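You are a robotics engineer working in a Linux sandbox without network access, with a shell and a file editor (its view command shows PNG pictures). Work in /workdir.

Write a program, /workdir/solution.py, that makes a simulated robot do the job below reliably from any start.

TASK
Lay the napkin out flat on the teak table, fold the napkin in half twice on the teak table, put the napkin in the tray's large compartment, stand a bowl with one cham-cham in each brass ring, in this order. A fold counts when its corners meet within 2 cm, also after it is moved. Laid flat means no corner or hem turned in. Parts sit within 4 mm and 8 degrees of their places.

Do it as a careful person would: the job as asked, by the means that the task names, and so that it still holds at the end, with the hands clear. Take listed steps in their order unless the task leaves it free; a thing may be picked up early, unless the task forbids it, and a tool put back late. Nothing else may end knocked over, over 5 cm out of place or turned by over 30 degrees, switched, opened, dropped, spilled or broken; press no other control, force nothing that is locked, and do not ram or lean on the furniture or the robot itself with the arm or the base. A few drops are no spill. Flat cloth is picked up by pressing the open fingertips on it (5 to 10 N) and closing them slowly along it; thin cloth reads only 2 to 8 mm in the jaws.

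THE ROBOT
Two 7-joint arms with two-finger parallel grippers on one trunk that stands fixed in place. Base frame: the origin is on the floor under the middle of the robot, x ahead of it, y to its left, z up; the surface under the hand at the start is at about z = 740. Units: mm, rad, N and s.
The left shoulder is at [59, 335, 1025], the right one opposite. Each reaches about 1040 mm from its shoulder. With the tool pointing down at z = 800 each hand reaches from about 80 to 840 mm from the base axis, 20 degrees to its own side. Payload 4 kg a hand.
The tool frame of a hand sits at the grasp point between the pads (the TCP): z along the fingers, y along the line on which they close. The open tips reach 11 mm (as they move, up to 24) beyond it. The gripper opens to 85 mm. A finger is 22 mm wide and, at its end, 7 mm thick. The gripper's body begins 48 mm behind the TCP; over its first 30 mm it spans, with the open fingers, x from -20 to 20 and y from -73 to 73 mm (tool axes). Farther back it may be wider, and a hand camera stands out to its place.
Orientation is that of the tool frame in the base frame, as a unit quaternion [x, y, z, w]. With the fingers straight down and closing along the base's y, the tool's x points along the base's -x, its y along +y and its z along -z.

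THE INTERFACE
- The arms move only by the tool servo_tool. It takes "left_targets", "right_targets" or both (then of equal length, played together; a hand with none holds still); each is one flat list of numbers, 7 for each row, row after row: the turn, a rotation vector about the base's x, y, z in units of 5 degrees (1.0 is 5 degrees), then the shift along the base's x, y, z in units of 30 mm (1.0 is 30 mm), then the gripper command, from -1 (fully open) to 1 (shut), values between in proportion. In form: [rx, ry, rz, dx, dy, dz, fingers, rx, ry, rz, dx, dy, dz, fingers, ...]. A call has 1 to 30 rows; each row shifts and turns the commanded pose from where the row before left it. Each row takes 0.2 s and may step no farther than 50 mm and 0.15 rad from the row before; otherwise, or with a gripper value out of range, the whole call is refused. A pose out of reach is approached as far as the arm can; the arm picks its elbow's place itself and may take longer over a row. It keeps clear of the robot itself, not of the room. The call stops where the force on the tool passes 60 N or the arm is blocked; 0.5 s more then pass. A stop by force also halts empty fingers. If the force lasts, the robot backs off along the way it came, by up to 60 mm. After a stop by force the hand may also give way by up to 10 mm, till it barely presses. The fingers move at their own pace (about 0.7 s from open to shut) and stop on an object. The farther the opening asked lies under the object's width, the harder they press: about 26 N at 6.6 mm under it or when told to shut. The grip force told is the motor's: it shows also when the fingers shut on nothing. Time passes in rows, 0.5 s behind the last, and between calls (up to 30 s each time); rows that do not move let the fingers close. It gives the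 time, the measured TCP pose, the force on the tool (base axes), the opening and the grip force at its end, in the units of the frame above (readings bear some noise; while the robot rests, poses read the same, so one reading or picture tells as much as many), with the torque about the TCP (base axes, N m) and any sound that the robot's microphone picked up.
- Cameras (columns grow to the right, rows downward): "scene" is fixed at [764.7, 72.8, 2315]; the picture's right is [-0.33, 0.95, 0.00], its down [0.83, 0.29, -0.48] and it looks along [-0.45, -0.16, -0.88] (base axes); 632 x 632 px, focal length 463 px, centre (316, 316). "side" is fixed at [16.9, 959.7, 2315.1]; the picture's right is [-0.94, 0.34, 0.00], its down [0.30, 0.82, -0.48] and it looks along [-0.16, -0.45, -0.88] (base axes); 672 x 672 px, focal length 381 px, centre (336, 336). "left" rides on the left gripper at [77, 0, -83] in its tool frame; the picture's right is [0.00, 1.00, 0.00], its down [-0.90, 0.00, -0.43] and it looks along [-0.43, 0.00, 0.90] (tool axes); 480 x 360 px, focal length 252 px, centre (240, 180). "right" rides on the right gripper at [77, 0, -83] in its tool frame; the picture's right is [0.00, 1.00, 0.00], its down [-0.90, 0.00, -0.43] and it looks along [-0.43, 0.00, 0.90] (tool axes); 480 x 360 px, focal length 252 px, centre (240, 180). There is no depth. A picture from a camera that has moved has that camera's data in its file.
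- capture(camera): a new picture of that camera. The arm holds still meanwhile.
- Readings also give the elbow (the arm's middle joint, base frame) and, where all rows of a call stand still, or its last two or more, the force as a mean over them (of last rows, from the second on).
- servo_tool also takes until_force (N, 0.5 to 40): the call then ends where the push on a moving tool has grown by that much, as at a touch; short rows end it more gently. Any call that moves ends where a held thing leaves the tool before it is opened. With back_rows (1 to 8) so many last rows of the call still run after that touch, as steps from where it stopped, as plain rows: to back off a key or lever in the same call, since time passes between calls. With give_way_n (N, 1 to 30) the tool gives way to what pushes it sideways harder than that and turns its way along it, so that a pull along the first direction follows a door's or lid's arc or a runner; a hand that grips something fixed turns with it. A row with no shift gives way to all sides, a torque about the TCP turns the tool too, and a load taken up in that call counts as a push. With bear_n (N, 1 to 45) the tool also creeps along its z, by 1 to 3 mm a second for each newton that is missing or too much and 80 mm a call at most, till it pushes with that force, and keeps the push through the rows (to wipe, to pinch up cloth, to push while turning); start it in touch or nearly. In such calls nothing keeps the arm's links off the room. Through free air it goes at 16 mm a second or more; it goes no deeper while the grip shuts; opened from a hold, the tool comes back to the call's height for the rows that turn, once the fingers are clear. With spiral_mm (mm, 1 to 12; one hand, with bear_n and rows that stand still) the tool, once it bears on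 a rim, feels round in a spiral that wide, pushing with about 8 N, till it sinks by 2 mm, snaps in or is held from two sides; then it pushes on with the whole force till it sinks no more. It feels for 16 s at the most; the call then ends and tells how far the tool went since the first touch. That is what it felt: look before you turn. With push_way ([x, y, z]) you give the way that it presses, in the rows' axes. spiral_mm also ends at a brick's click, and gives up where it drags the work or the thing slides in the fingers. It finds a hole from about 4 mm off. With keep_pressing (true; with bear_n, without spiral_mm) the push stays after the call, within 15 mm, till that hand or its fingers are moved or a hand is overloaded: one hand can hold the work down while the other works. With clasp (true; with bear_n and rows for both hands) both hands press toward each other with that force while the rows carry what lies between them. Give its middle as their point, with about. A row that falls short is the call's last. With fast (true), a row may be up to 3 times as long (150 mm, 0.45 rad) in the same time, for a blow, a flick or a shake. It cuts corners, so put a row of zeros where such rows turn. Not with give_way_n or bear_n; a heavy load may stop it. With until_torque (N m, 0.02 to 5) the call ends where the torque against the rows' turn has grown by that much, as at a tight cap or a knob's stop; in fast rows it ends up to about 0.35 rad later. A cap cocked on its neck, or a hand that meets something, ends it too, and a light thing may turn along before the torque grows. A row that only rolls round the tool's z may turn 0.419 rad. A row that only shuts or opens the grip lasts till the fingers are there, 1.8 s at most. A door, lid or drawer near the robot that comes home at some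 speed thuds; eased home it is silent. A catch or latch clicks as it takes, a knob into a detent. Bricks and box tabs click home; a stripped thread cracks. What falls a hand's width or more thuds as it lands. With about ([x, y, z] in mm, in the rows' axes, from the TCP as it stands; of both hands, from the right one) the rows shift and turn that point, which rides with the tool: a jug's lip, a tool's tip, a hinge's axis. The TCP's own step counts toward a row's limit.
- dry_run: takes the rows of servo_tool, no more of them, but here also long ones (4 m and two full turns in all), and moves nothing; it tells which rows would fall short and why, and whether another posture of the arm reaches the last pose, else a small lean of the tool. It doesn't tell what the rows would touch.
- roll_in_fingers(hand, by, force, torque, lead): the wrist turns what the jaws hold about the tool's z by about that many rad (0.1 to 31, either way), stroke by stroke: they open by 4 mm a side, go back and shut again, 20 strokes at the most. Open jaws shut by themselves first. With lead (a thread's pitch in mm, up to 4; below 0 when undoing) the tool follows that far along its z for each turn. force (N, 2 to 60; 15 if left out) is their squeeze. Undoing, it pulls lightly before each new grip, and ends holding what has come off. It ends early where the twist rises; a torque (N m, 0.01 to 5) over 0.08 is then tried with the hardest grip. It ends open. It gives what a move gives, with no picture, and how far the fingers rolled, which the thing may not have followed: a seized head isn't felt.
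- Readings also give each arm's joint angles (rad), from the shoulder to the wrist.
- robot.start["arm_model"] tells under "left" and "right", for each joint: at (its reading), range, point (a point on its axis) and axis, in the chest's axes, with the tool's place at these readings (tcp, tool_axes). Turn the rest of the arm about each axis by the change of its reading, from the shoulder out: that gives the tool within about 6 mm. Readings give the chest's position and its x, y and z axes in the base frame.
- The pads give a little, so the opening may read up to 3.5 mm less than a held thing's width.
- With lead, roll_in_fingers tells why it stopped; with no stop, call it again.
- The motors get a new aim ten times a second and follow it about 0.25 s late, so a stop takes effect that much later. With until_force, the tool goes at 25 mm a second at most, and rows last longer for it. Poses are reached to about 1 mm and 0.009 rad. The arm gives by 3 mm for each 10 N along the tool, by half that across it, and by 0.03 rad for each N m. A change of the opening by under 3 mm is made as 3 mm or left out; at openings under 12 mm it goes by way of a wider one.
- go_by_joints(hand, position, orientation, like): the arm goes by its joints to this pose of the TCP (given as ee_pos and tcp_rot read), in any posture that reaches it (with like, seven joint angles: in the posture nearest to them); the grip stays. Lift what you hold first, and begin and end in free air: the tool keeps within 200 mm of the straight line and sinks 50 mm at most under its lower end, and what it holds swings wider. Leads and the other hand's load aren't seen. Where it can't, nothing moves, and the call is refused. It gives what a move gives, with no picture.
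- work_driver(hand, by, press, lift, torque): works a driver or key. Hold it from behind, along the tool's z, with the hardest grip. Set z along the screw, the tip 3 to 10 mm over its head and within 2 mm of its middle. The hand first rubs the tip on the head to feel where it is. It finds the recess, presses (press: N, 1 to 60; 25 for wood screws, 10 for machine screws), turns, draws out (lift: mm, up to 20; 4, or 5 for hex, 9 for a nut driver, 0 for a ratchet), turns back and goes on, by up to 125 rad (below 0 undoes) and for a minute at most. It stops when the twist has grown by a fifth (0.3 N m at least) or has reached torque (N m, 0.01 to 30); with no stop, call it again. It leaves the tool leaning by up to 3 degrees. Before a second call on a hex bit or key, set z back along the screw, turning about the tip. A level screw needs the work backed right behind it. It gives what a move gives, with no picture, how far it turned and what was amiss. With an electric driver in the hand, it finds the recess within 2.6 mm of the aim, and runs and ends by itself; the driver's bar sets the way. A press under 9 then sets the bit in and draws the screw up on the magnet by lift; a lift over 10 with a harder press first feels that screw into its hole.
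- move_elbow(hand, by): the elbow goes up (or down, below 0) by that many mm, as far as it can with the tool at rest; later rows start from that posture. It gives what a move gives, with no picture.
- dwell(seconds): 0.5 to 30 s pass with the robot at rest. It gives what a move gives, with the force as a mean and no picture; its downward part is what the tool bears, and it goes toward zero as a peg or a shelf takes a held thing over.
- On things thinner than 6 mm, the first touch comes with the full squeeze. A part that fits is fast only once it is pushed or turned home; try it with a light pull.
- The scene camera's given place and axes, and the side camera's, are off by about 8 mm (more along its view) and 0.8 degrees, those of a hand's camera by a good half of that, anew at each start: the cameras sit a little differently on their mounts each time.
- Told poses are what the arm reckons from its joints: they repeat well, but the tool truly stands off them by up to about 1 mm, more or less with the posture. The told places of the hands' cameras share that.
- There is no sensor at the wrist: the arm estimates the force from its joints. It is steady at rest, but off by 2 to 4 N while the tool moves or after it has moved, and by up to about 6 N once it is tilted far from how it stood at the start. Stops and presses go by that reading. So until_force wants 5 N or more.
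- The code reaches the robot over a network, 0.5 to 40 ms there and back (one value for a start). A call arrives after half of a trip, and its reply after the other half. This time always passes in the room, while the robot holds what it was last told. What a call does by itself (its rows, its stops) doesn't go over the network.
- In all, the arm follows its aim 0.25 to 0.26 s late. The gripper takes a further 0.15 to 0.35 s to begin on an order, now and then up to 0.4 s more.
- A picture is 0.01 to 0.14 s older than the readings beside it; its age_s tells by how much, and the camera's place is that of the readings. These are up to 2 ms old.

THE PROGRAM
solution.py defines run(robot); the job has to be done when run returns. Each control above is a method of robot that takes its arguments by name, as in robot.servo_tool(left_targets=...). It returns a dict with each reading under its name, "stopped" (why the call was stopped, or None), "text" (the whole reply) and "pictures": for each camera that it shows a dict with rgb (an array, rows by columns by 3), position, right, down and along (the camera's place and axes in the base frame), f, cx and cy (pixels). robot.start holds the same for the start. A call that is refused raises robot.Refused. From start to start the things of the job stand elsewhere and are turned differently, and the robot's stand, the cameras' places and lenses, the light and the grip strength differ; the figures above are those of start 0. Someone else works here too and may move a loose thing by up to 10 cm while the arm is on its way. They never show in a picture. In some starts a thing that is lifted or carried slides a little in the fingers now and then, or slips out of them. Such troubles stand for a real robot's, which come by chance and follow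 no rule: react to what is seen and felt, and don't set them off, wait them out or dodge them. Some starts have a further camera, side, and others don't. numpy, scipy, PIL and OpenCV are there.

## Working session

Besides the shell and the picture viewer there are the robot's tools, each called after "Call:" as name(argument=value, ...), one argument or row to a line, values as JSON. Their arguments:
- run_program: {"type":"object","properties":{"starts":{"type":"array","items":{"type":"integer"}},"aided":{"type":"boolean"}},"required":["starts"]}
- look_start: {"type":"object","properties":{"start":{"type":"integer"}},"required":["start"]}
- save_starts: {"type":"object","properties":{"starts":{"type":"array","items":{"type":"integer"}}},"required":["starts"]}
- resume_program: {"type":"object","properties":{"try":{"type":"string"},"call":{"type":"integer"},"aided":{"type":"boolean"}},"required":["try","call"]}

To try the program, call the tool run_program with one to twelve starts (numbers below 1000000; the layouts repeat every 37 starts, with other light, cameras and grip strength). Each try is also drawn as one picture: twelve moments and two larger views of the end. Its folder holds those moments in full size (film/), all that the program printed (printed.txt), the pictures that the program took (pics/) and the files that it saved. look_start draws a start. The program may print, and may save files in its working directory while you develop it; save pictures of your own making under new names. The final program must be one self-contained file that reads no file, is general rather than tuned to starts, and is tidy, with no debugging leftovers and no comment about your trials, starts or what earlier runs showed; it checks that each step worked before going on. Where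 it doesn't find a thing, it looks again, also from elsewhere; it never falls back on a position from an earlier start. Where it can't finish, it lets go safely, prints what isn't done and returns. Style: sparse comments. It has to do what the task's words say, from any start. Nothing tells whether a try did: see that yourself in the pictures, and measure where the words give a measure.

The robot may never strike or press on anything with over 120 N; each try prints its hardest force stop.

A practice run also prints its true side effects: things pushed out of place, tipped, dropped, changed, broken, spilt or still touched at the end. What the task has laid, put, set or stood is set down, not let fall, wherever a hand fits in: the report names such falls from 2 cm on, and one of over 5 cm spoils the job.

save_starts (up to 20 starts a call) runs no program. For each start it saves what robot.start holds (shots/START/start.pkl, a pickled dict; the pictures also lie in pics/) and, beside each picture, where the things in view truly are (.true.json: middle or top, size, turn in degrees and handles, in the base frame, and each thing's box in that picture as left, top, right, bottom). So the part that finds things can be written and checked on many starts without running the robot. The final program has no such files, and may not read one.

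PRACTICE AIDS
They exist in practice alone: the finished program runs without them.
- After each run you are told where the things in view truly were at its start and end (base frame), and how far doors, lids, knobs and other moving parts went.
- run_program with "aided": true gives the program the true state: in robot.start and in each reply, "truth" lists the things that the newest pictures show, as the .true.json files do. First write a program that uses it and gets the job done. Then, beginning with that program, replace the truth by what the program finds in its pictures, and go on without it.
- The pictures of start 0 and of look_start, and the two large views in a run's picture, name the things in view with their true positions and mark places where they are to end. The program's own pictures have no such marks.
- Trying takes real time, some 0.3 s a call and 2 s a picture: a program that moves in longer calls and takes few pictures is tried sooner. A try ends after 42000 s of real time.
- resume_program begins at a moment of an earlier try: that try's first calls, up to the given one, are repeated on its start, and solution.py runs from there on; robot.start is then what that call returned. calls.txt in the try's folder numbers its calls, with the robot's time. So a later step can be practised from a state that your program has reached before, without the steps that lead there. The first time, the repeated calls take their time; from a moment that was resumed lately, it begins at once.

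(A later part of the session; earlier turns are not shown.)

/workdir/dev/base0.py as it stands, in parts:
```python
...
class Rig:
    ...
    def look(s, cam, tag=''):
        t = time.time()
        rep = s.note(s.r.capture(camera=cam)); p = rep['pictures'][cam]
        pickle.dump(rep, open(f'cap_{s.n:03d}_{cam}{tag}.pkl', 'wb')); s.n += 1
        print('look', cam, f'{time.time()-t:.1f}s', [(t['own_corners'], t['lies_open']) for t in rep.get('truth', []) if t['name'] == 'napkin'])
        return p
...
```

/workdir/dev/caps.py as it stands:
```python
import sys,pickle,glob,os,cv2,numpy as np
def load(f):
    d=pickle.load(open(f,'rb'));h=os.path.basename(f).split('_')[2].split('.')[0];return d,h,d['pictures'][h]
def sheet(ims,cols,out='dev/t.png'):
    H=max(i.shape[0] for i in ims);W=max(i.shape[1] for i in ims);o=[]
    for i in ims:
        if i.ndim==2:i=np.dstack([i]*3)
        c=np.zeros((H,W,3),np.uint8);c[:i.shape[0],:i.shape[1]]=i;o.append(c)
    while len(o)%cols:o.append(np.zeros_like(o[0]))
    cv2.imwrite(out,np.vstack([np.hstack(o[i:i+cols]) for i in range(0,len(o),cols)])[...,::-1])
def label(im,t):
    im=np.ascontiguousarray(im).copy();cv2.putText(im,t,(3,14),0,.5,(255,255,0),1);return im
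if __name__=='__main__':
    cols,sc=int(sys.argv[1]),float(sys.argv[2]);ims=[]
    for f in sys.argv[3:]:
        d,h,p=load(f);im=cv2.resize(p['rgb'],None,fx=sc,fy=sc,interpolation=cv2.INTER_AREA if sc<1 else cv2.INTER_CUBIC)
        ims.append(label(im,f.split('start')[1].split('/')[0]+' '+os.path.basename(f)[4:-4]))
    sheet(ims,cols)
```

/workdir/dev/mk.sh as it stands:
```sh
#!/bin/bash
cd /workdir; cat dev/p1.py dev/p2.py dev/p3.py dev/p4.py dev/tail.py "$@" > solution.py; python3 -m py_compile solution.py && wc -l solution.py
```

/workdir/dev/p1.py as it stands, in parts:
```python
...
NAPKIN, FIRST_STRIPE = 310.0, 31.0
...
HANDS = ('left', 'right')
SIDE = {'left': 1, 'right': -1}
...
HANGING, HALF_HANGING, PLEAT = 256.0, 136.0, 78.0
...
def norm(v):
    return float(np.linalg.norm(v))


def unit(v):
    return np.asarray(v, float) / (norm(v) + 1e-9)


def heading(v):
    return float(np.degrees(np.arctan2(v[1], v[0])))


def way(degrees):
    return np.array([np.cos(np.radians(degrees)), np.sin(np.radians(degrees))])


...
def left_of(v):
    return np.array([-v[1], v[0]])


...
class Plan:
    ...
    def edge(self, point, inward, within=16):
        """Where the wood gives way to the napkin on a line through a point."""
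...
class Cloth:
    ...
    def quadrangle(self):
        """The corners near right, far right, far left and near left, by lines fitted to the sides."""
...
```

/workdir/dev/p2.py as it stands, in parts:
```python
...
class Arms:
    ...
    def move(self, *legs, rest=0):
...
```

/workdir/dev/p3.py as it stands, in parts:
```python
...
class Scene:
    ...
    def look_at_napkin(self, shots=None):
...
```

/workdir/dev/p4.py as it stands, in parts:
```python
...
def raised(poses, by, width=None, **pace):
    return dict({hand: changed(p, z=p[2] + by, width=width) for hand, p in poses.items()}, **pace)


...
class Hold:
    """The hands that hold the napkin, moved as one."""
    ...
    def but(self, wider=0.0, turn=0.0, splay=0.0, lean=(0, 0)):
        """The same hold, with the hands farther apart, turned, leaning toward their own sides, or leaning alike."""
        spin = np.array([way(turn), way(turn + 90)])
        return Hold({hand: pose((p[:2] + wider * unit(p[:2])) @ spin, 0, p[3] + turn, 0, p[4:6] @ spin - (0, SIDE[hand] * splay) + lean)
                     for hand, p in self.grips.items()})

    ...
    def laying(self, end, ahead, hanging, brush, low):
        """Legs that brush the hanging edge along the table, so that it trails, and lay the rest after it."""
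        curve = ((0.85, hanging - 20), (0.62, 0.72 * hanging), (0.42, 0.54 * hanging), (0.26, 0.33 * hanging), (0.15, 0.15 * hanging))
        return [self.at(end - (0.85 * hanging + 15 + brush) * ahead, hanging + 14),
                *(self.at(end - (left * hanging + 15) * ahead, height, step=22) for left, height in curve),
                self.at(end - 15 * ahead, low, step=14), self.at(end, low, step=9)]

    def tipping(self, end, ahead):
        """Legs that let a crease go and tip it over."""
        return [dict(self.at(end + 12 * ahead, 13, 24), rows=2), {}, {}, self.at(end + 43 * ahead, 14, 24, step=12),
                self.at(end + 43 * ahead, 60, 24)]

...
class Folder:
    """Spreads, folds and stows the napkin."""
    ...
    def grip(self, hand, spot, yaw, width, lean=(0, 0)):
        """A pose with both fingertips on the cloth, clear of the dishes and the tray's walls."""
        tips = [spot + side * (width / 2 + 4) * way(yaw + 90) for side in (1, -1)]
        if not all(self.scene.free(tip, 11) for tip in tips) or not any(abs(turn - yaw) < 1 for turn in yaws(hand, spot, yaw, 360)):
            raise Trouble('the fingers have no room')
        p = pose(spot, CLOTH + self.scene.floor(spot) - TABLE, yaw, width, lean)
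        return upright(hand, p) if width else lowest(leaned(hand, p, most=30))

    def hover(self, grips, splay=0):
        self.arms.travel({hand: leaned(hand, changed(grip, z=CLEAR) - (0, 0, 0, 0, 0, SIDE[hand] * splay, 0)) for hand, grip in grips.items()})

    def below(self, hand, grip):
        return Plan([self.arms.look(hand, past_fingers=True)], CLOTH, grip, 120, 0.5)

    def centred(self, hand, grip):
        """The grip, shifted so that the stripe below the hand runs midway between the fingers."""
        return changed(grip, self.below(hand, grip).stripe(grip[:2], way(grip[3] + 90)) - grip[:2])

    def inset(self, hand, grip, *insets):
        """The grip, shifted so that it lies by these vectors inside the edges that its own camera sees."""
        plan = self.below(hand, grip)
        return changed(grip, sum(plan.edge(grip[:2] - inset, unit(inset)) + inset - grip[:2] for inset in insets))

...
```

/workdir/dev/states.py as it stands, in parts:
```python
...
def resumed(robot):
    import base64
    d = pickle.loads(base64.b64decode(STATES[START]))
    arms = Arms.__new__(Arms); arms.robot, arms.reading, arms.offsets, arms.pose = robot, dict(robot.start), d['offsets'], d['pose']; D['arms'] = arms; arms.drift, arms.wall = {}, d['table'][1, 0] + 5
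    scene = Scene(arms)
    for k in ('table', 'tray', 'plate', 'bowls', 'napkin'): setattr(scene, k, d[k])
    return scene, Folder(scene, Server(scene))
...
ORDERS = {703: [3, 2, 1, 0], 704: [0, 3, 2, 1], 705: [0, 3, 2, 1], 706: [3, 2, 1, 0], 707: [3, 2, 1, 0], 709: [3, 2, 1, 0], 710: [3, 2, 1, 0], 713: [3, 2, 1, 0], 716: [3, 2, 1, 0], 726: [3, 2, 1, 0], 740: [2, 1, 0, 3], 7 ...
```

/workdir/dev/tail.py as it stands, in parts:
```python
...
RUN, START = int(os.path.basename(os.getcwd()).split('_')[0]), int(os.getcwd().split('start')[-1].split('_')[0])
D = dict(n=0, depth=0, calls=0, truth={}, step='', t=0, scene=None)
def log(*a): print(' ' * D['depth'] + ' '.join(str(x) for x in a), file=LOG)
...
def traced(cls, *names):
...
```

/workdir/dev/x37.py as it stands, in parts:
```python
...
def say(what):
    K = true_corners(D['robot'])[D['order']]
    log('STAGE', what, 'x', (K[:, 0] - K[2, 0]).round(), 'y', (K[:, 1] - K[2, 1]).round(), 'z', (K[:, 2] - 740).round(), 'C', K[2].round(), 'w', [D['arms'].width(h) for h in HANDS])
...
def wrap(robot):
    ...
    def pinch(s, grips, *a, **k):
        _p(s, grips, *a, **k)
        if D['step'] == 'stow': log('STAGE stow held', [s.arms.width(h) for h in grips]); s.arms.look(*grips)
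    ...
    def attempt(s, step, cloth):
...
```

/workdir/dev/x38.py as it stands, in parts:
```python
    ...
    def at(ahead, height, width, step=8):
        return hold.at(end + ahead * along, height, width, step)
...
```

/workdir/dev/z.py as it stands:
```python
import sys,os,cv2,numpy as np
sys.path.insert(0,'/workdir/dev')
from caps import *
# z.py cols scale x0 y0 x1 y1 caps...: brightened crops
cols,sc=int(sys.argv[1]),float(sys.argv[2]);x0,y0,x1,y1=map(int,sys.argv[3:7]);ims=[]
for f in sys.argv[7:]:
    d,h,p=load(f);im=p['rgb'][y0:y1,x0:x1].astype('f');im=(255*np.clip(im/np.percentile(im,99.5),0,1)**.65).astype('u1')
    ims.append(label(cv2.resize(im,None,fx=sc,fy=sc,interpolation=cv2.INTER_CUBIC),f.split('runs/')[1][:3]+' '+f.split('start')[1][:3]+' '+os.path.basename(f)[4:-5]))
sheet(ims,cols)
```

View /workdir/dev/t.png

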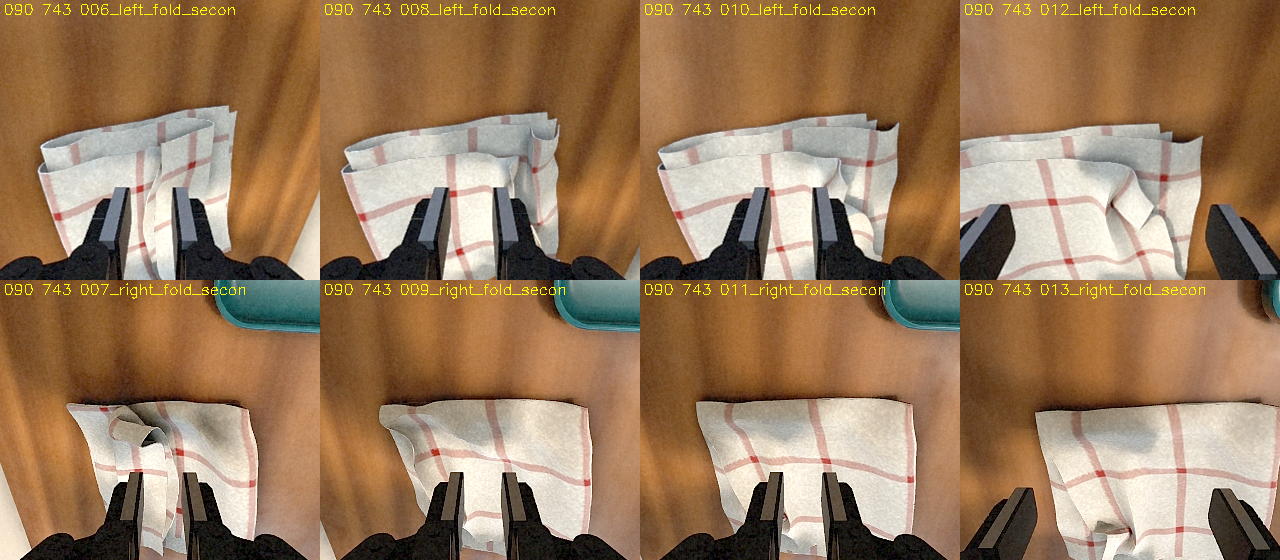

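```bash
cd /workdir; cat > dev/x39.py <<'E'
WIDE, SHUT = 74, 0
def peek(s, what):
    say(what)
    for h in HANDS: s.arms.look(h)
def fold_second(self, cloth):
    arms = self.arms
    near_right, far_right, far_left, near_left = cloth.quadrangle()
    along = unit(far_left + far_right - near_left - near_right)
    sides = {'left': -22 * left_of(along), 'right': 24 * left_of(along)}
    spots = {'left': (near_left + far_left) / 2, 'right': (near_right + far_right) / 2}
    grips = {hand: self.grip(hand, spots[hand] + sides[hand], heading(along) + 270 * SIDE[hand], WIDE, 4 * unit(sides[hand])) for hand in HANDS}
    self.hover(grips)
    grips = {hand: self.inset(hand, self.centred(hand, grip), sides[hand]) for hand, grip in grips.items()}
    say('before')
    hold = Hold(grips)
    end = hold.centre - 95 * along
    hanging = 155 - WIDE / 2
    start, *legs = hold.laying(end, -along, hanging, 95, 13)
    self.pinch(grips)
    peek(self, 'pinched')
    self.crease, self.scene.napkin = left_of(along), end + 55 * along
    arms.move(hold.at(hold.centre, hanging + 28, step=20), dict(raised({hand: start[hand] for hand in HANDS}, 14), step=20), rest=4)
    peek(self, 'hung')
    arms.move(start, *legs, rest=1)
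    peek(self, 'laid')
    arms.move(*hold.tipping(end, -along), rest=1)
    peek(self, 'tipped')
Folder.fold_second = fold_second
traced(Folder, 'fold_second')
def trial(robot):
    D['order'] = ORDERS[START]
    scene, folder = resumed(robot)
    wrap(robot)
    cloth = scene.look_at_napkin()
    cloth = folder.attempt(folder.fold_second, cloth)
E
dev/mk.sh dev/states.py dev/x37.py dev/x39.py
```

```text
1667 solution.py
```

Call:
resume_program(
  try="089_start743",
  call=55,
  aided=true,
)

```text
start 743: the program ran to its end; ended at 142 s after 36 calls; force stops 0; side effects: none; picture: runs/091_start743/film.png
truly, at the start (base frame, mm): napkin middle [395.0, 90.0, 767.0], its own corners [[482.0, 33.0, 741.0], [439.0, 132.0, 742.0], [392.0, 205.0, 741.0], [290.0, 13.0, 741.0]], 26% lying open; teak table top [483.0, 8.0, 740.0], turned 90.0 degrees; tray's large compartment top [434.0, -300.0, 744.0], turned 90.0 degrees; steel katori bowl middle [268.0, 447.0, 754.0], turned 66.0 degrees; coconut cham-cham middle [456.0, 315.0, 755.0], turned -176.0 degrees; steel katori bowl middle [279.0, 324.0, 754.0], turned 40.0 degrees; coconut cham-cham middle [460.0, 260.0, 755.0], turned -176.0 degrees; sweets plate middle [458.0, 287.0, 748.0], turned 94.0 degrees; teal tray middle [383.0, -300.0, 749.0], turned -90.0 degrees; chrome bezel middle [515.0, 572.0, 743.0], turned -90.0 degrees; large brass crown middle [405.0, 605.0, 747.0], turned -90.0 degrees; stove knob middle [605.0, 575.0, 751.0], turned -55.0 degrees
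truly, at the end (base frame, mm): napkin middle [396.0, -76.0, 745.0], its own corners [[493.0, -25.0, 741.0], [478.0, -8.0, 741.0], [471.0, -4.0, 741.0], [477.0, -25.0, 741.0]], 27% lying open; teak table top [483.0, 8.0, 740.0], turned 90.0 degrees; tray's large compartment top [434.0, -300.0, 744.0], turned 90.0 degrees; steel katori bowl middle [268.0, 447.0, 754.0], turned 66.0 degrees; coconut cham-cham middle [456.0, 315.0, 755.0], turned -176.0 degrees; steel katori bowl middle [279.0, 324.0, 754.0], turned 40.0 degrees; coconut cham-cham middle [460.0, 260.0, 755.0], turned -176.0 degrees; teal tray middle [383.0, -300.0, 749.0], turned -90.0 degrees; sweets plate middle [458.0, 287.0, 748.0], turned 94.0 degrees
```

```bash
cd /workdir; d=runs/091_start743; grep -hE 'STAGE|RESULT|TROUB|Error' $d/log.txt | cut -c1-170; python3 dev/z.py 4 1.0 80 20 400 300 $(ls $d/cap_*left_fold_second.pkl | tail -4) $(ls $d/cap_*right_fold_second.pkl | tail -4)
```

```text
 STAGE before x [-307. -314.    0.    9.] y [-23. -13.   0.  -6.] z [1. 1. 1. 1.] C [621.  16. 741.] w [74.9, 73.3]
 STAGE pinched x [-243. -247.    0.   10.] y [-17.  -6.   0.  -8.] z [1. 1. 1. 1.] C [585.  10. 741.] w [12.0, 2.9]
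 STAGE hung x [-15. -21.   0.  -8.] y [  3.  17.   0. -16.] z [20. 20. 26.  8.] C [583.  -2. 766.] w [12.0, 2.9]
 STAGE laid x [ 0. -7.  0. 17.] y [-19.   1.   0. -16.] z [1. 1. 1. 1.] C [494.   5. 741.] w [12.0, 2.9]
 STAGE tipped x [-1. -7.  0. 15.] y [-17.   4.   0. -17.] z [1. 1. 1. 1.] C [478.  -8. 741.] w [23.9, 23.9]
RESULT second short [ 0. 17.] rect [163. 175.] max 30 u [-18.   1.  -1. -16.] v [ 5. -4.  4. 21.] z [1. 1. 1. 1.] head 81
```

View /workdir/dev/t.png

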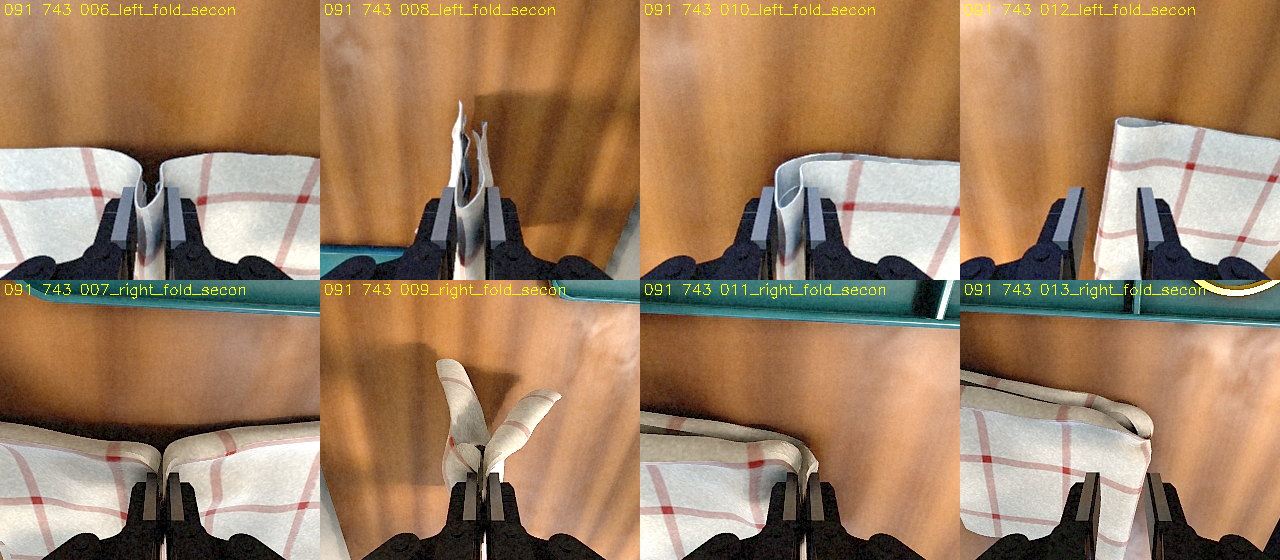

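```bash
cd /workdir; cat > dev/x40.py <<'E'
def peek(s, what):
    say(what)
    for h in HANDS: s.arms.look(h)
def landing(self, hold, end, ahead, sides):
    shifts = {}
    for hand, p in hold.at(end, 8).items():
        if hand in HANDS:
            plan, hem = self.below(hand, p), p[:2] + (PLEAT + 2) * ahead
            beside = hem - 24 * ahead - sides[hand]
            shifts[hand] = plan.edge(hem - 8 * ahead, -ahead, 32) - hem + plan.edge(beside, unit(sides[hand]), 24) - beside
    apart = hold.grips['right'][:2] - hold.grips['left'][:2]
    turn = np.clip(0.6 * np.degrees((shifts['right'] - shifts['left']) @ left_of(apart) / (apart @ apart)), -6, 6)
    turned = hold.but(turn=turn)
    log('STAGE shifts', shifts)
    return turned, end + shifts['left'] + (hold.grips['left'] - turned.grips['left'])[:2], way(heading(ahead) + turn)
def fold_second(self, cloth):
    arms = self.arms
    near_right, far_right, far_left, near_left = cloth.quadrangle()
    along, half = unit(far_left - near_left), PLEAT / 2 - 1
    sides = {'left': -24 * left_of(along), 'right': 24 * left_of(along)}
    grips = {hand: self.grip(hand, corner + sides[hand] + (half + 2) * along, heading(along) + 270 * SIDE[hand], 2 * half, 5 * unit(sides[hand]))
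             for hand, corner in zip(HANDS, (near_left, near_right))}
    self.hover(grips)
    grips = {hand: self.inset(hand, grip, sides[hand], (half + 2) * along) for hand, grip in grips.items()}
    say('before')
    hold, hanging = Hold(grips), NAPKIN + 4 - PLEAT
    hem = hold.centre + 70 * along
    at = lambda s, height, step=22: hold.at(hem + s * along, height, step=step)
    self.pinch(grips, dict.fromkeys(HANDS, along))
    self.crease, self.scene.napkin = -left_of(along), hem + 78 * along
    arms.move(at(-20, 120), at(-70, hanging + 24), at(-70, hanging + 14), rest=4)
    peek(self, 'hung')
    arms.move(at(21, hanging - 20), at(75, 171), at(123, 129), at(156, 94, 14), at(140, 84, 10), at(120, 72, 12), rest=2)
    peek(self, 'reversed')
    hold, end, ahead = landing(self, hold, hem + PLEAT * along, -along, sides)
    arms.move(hold.at(end - 17 * ahead, 40, step=14), hold.at(end - 5 * ahead, 20, step=10), hold.at(end, 9, step=8), rest=1)
    peek(self, 'placed')
    arms.move(hold.at(end, 0.5, step=5), {}, *(hold.at(end + width / 2 * ahead, 0.5, width) for width in np.linspace(7, 84, 12)), rest=2)
    peek(self, 'opened')
    arms.move(hold.at(end + 42 * ahead, 60, 84, step=15), rest=1)
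    peek(self, 'left')
Folder.fold_second = fold_second
traced(Folder, 'fold_second')
def trial(robot):
    D['order'] = ORDERS[START]
    scene, folder = resumed(robot)
    wrap(robot)
    cloth = scene.look_at_napkin()
    cloth = folder.attempt(folder.fold_second, cloth)
E
dev/mk.sh dev/states.py dev/x37.py dev/x40.py
cat > dev/r.sh <<'E'
#!/bin/bash
# r.sh run n: stage lines + last n pictures of each hand
cd /workdir; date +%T; d=$(ls -d runs/$1_* | tail -1); grep -hE 'STAGE|RESULT|TROUB|Error' $d/log.txt | sed 's/^ *//' | cut -c1-160
python3 dev/z.py $2 ${4:-0.8} 60 20 420 300 $(ls $d/cap_*left_${3:-fold_second}.pkl | tail -$2) $(ls $d/cap_*right_${3:-fold_second}.pkl | tail -$2)
E
chmod +x dev/r.sh
```

```text
1681 solution.py
```

Call:
resume_program(
  try="089_start743",
  call=55,
  aided=true,
)

```text
start 743: the program ran to its end; ended at 145 s after 41 calls; force stops 0; side effects: none; picture: runs/092_start743/film.png
truly, at the start (base frame, mm): napkin middle [395.0, 90.0, 767.0], its own corners [[482.0, 33.0, 741.0], [439.0, 132.0, 742.0], [392.0, 205.0, 741.0], [290.0, 13.0, 741.0]], 26% lying open; teak table top [483.0, 8.0, 740.0], turned 90.0 degrees; tray's large compartment top [434.0, -300.0, 744.0], turned 90.0 degrees; steel katori bowl middle [268.0, 447.0, 754.0], turned 66.0 degrees; coconut cham-cham middle [456.0, 315.0, 755.0], turned -176.0 degrees; steel katori bowl middle [279.0, 324.0, 754.0], turned 40.0 degrees; coconut cham-cham middle [460.0, 260.0, 755.0], turned -176.0 degrees; sweets plate middle [458.0, 287.0, 748.0], turned 94.0 degrees; teal tray middle [383.0, -300.0, 749.0], turned -90.0 degrees; chrome bezel middle [515.0, 572.0, 743.0], turned -90.0 degrees; large brass crown middle [405.0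, 605.0, 747.0], turned -90.0 degrees; stove knob middle [605.0, 575.0, 751.0], turned -55.0 degrees
truly, at the end (base frame, mm): napkin middle [475.0, -77.0, 746.0], its own corners [[364.0, -9.0, 741.0], [409.0, 16.0, 741.0], [476.0, 0.0, 742.0], [483.0, -17.0, 743.0]], 30% lying open; teak table top [483.0, 8.0, 740.0], turned 90.0 degrees; tray's large compartment top [434.0, -300.0, 744.0], turned 90.0 degrees; steel katori bowl middle [268.0, 447.0, 754.0], turned 66.0 degrees; coconut cham-cham middle [456.0, 315.0, 755.0], turned -176.0 degrees; steel katori bowl middle [279.0, 324.0, 754.0], turned 40.0 degrees; coconut cham-cham middle [460.0, 260.0, 755.0], turned -176.0 degrees; teal tray middle [383.0, -300.0, 749.0], turned -90.0 degrees; sweets plate middle [458.0, 287.0, 748.0], turned 94.0 degrees
```

```bash
cd /workdir; d=runs/092_start743; grep -hE 'STAGE|RESULT|TROUB|Error' $d/log.txt | cut -c1-170; ls $d | grep fold_second.pkl | tr '\n' ' '; dev/r.sh 092 5 >/dev/null
```

```text
 STAGE before x [-307. -314.    0.    9.] y [-23. -13.   0.  -6.] z [1. 1. 1. 1.] C [621.  16. 741.] w [76.4, 76.4]
 STAGE hung x [-10. -11.   0. -17.] y [-10.   3.   0. -24.] z [252. 252.  17.   1.] C [360.   0. 757.] w [3.6, 3.1]
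 STAGE reversed x [129. 128.   0. -38.] y [ -4.   9.   0. -35.] z [73. 73.  1.  1.] C [410.   2. 741.] w [3.6, 3.1]
 STAGE shifts {'left': array([-8.2, -7.8]), 'right': array([  4.3, -12.6])}
 STAGE placed x [ 79.  77.   0. -38.] y [-13.   0.   0. -35.] z [10. 10.  1.  1.] C [410.   2. 741.] w [3.6, 3.1]
 STAGE opened x [ 74.  66.   0. -46.] y [-32. -16.   0. -25.] z [2. 3. 1. 1.] C [409.  16. 741.] w [84.8, 84.8]
 STAGE left x [ 74.  67.   0. -45.] y [-33. -16.   0. -25.] z [3. 2. 1. 1.] C [409.  16. 741.] w [84.8, 84.8]
RESULT second short [10.  6.] rect [169. 202.] max 119 u [19.  3. -3. 29.] v [-44. -34.  34.  75.] z [3. 2. 1. 1.] head -99
cap_004_left_fold_second.pkl cap_005_right_fold_second.pkl cap_006_left_fold_second.pkl cap_007_right_fold_second.pkl cap_008_left_fold_second.pkl cap_009_right_fold_second.pkl cap_010_left_fold_second.pkl cap_011_right_fold_second.pkl cap_012_left_fold_second.pkl cap_013_right_fold_second.pkl cap_014_left_fold_second.pkl cap_015_right_fold_second.pkl state_3_fold_second.pkl 
```

View /workdir/dev/t.png

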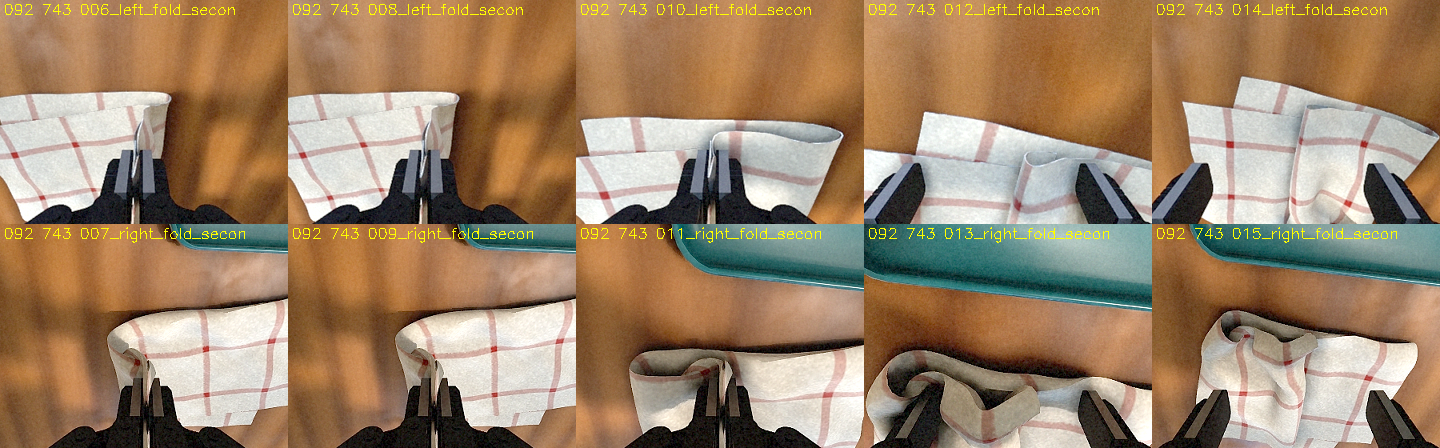

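```bash
cd /workdir
cat > dev/t30.py <<'E'
import glob,re,ast,numpy as np
for d in sorted(glob.glob('runs/085_*')+glob.glob('runs/089_*')):
    t=open(d+'/log.txt').read()
    i=t.find('ORDER')
    m=re.search(r'RESULT strip near top-bottom \[(.*?)\] far \[(.*?)\]',t)
    if i<0 or not m: continue
    pre=t[:i]
    cl=re.findall(r'= cloth.*quad (\[\[.*?\]\]) (\[.*\])',pre)[-1]
    q=np.array(ast.literal_eval(cl[0]),float); tips=np.array([c[0] for c in ast.literal_eval(cl[1])],float)
    tips=np.array([tips[np.argmin(np.linalg.norm(tips-c,axis=1))] for c in q])
    T=np.array(ast.literal_eval(re.findall(r'= TRUE (\[\[.*?\]\])',pre)[-1]),float)[:,:2]
    T=np.array([T[np.argmin(np.linalg.norm(T-c,axis=1))] for c in q])
    dg=lambda p:round(np.linalg.norm(p[0]-p[2])-np.linalg.norm(p[1]-p[3]))
    print(d[-3:],t[i+6:i+18],'quad',dg(q),'tips',dg(tips),'true',dg(T),'near',m[1],'far',m[2])
E
python3 dev/t30.py; cat dev/t29.py | head -60
```

```text
703 [3, 2, 1, 0] quad -4 tips -21 true -34 near -11.   4.   1. far -14.   4.   2.
704 [0, 3, 2, 1] quad 10 tips 13 true 4 near 7. 3. 1. far  6. 12.  0.
705 [0, 3, 2, 1] quad -4 tips 6 true 6 near 11. 14.  0. far 6. 3. 7.
706 [3, 2, 1, 0] quad 0 tips -14 true -13 near  1. 18.  0. far -4.  1.  0.
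707 [3, 2, 1, 0] quad -11 tips -18 true -12 near -5. 13.  0. far -7.  7.  2.
709 [3, 2, 1, 0] quad -2 tips -2 true -8 near  -4. -12.   1. far -13.  -2.   2.
710 [3, 2, 1, 0] quad -8 tips -15 true -18 near -4. 14.  0. far -6.  0.  0.
713 [3, 2, 1, 0] quad -5 tips -8 true -12 near -3. 16.  0. far -4.  5.  0.
716 [3, 2, 1, 0] quad -4 tips -11 true -17 near -11.   4.   0. far -11.   5.   0.
725 [0, 3, 2, 1] quad 4 tips 10 true 13 near 24.  9.  1. far  23. -20.  -9.
726 [3, 2, 1, 0] quad -8 tips -16 true -14 near -3.  6.  0. far -9.  0.  1.
740 [2, 1, 0, 3] quad 3 tips 7 true 9 near 3. 8. 0. far  4. 13.  0.
742 [0, 3, 2, 1] quad 10 tips 15 true 12 near 13. 17.  0. far  9.  4. -2.
743 [3, 2, 1, 0] quad -6 tips -9 true -18 near -7. 10.  0. far -9.  6.  0.
744 [3, 2, 1, 0] quad -1 tips -11 true -13 near -1. 13.  0. far -3.  1.  2.
746 [3, 2, 1, 0] quad -9 tips -12 true -16 near -6.  2.  1. far -10.   1.   0.
747 [3, 2, 1, 0] quad -7 tips -14 true -19 near -4. 14.  0. far -7. -1.  1.
750 [0, 3, 2, 1] quad 2 tips 8 true 14 near 16. 15.  0. far 11.  3.  4.
753 [3, 2, 1, 0] quad -11 tips -17 true -17 near -7. 12.  0. far -10.   8.   0.
761 [0, 3, 2, 1] quad 8 tips 5 true 6 near 13. 16.  0. far  9. 17.  3.
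762 [0, 3, 2, 1] quad 4 tips 11 true 13 near  -6. -33.   0. far -5. 14. -1.
770 [3, 2, 1, 0] quad -19 tips -23 true -19 near -11.   3.   1. far -14.   2.   2.
exec(open('/workdir/dev/t17.py').read().split('_fold=Folder.fold')[0])
np.set_printoptions(precision=0,suppress=True)
tables=set()
for k in range(37):
    d=json.load(open(glob.glob(f'/workdir/shots/{k}/pics/*scene*.true.json')[0]));d=d if isinstance(d,list) else d['things']
    tables|={tuple((t.get('centre') or t.get('top'))[:2]) for t in d if t['name']=='teak table'}
class P:
    def edge(s,p,*a): return p
for c in sorted(tables):
    c=np.array(c);arms=FakeArms();sc=Scene(arms);sc.table=c+np.outer((-.5,.5),TABLE_SIZE);sc.tray=c+(-100,-308)+np.outer((-.5,.5),TRAY_SIZE);sc.plate=c+(60,-203+343+70);sc.bowls=[c+(-200,-203+370+38)]
    arms.wall=sc.table[1,0]+5;f=Folder(sc,None);f.centred=lambda h,g:g;f.below=lambda *a:P();o=[];flat=Rect(f.middle,155,155);f.stretch=lambda half,xy,h:by_corners(114)
    for name,job in dict(f1=lambda:f.fold_first(flat),f2=lambda:f.fold_second(Rect(sc.napkin,158,80)),al=lambda:f.align(Rect(sc.napkin,80,80)),sm=lambda:f.smooth(Rect(sc.napkin,80,80)),st=lambda:f.stow(Rect(sc.napkin,80,80)),sm2=lambda:f.smooth(Rect(sc.napkin,80,80))).items():
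        arms.travel({h:view(h,np.array([f.middle[0],f.lane+95*sd,TABLE]),340,90*sd) for h,sd in SIDE.items()});arms.reset()
        try: job();o.append(f'{name} l{arms.lean:.0f}/{arms.low:.0f} g{arms.gap:.0f}'+(f' STEP{arms.step:.0f}' if arms.step>49.5 else '')+(f' FAR{arms.bad:.0f}' if arms.bad>726 else ''))
        except Exception as t: o.append(name+' X '+str(t)[-24:])
    print(c,'|'.join(o))
```

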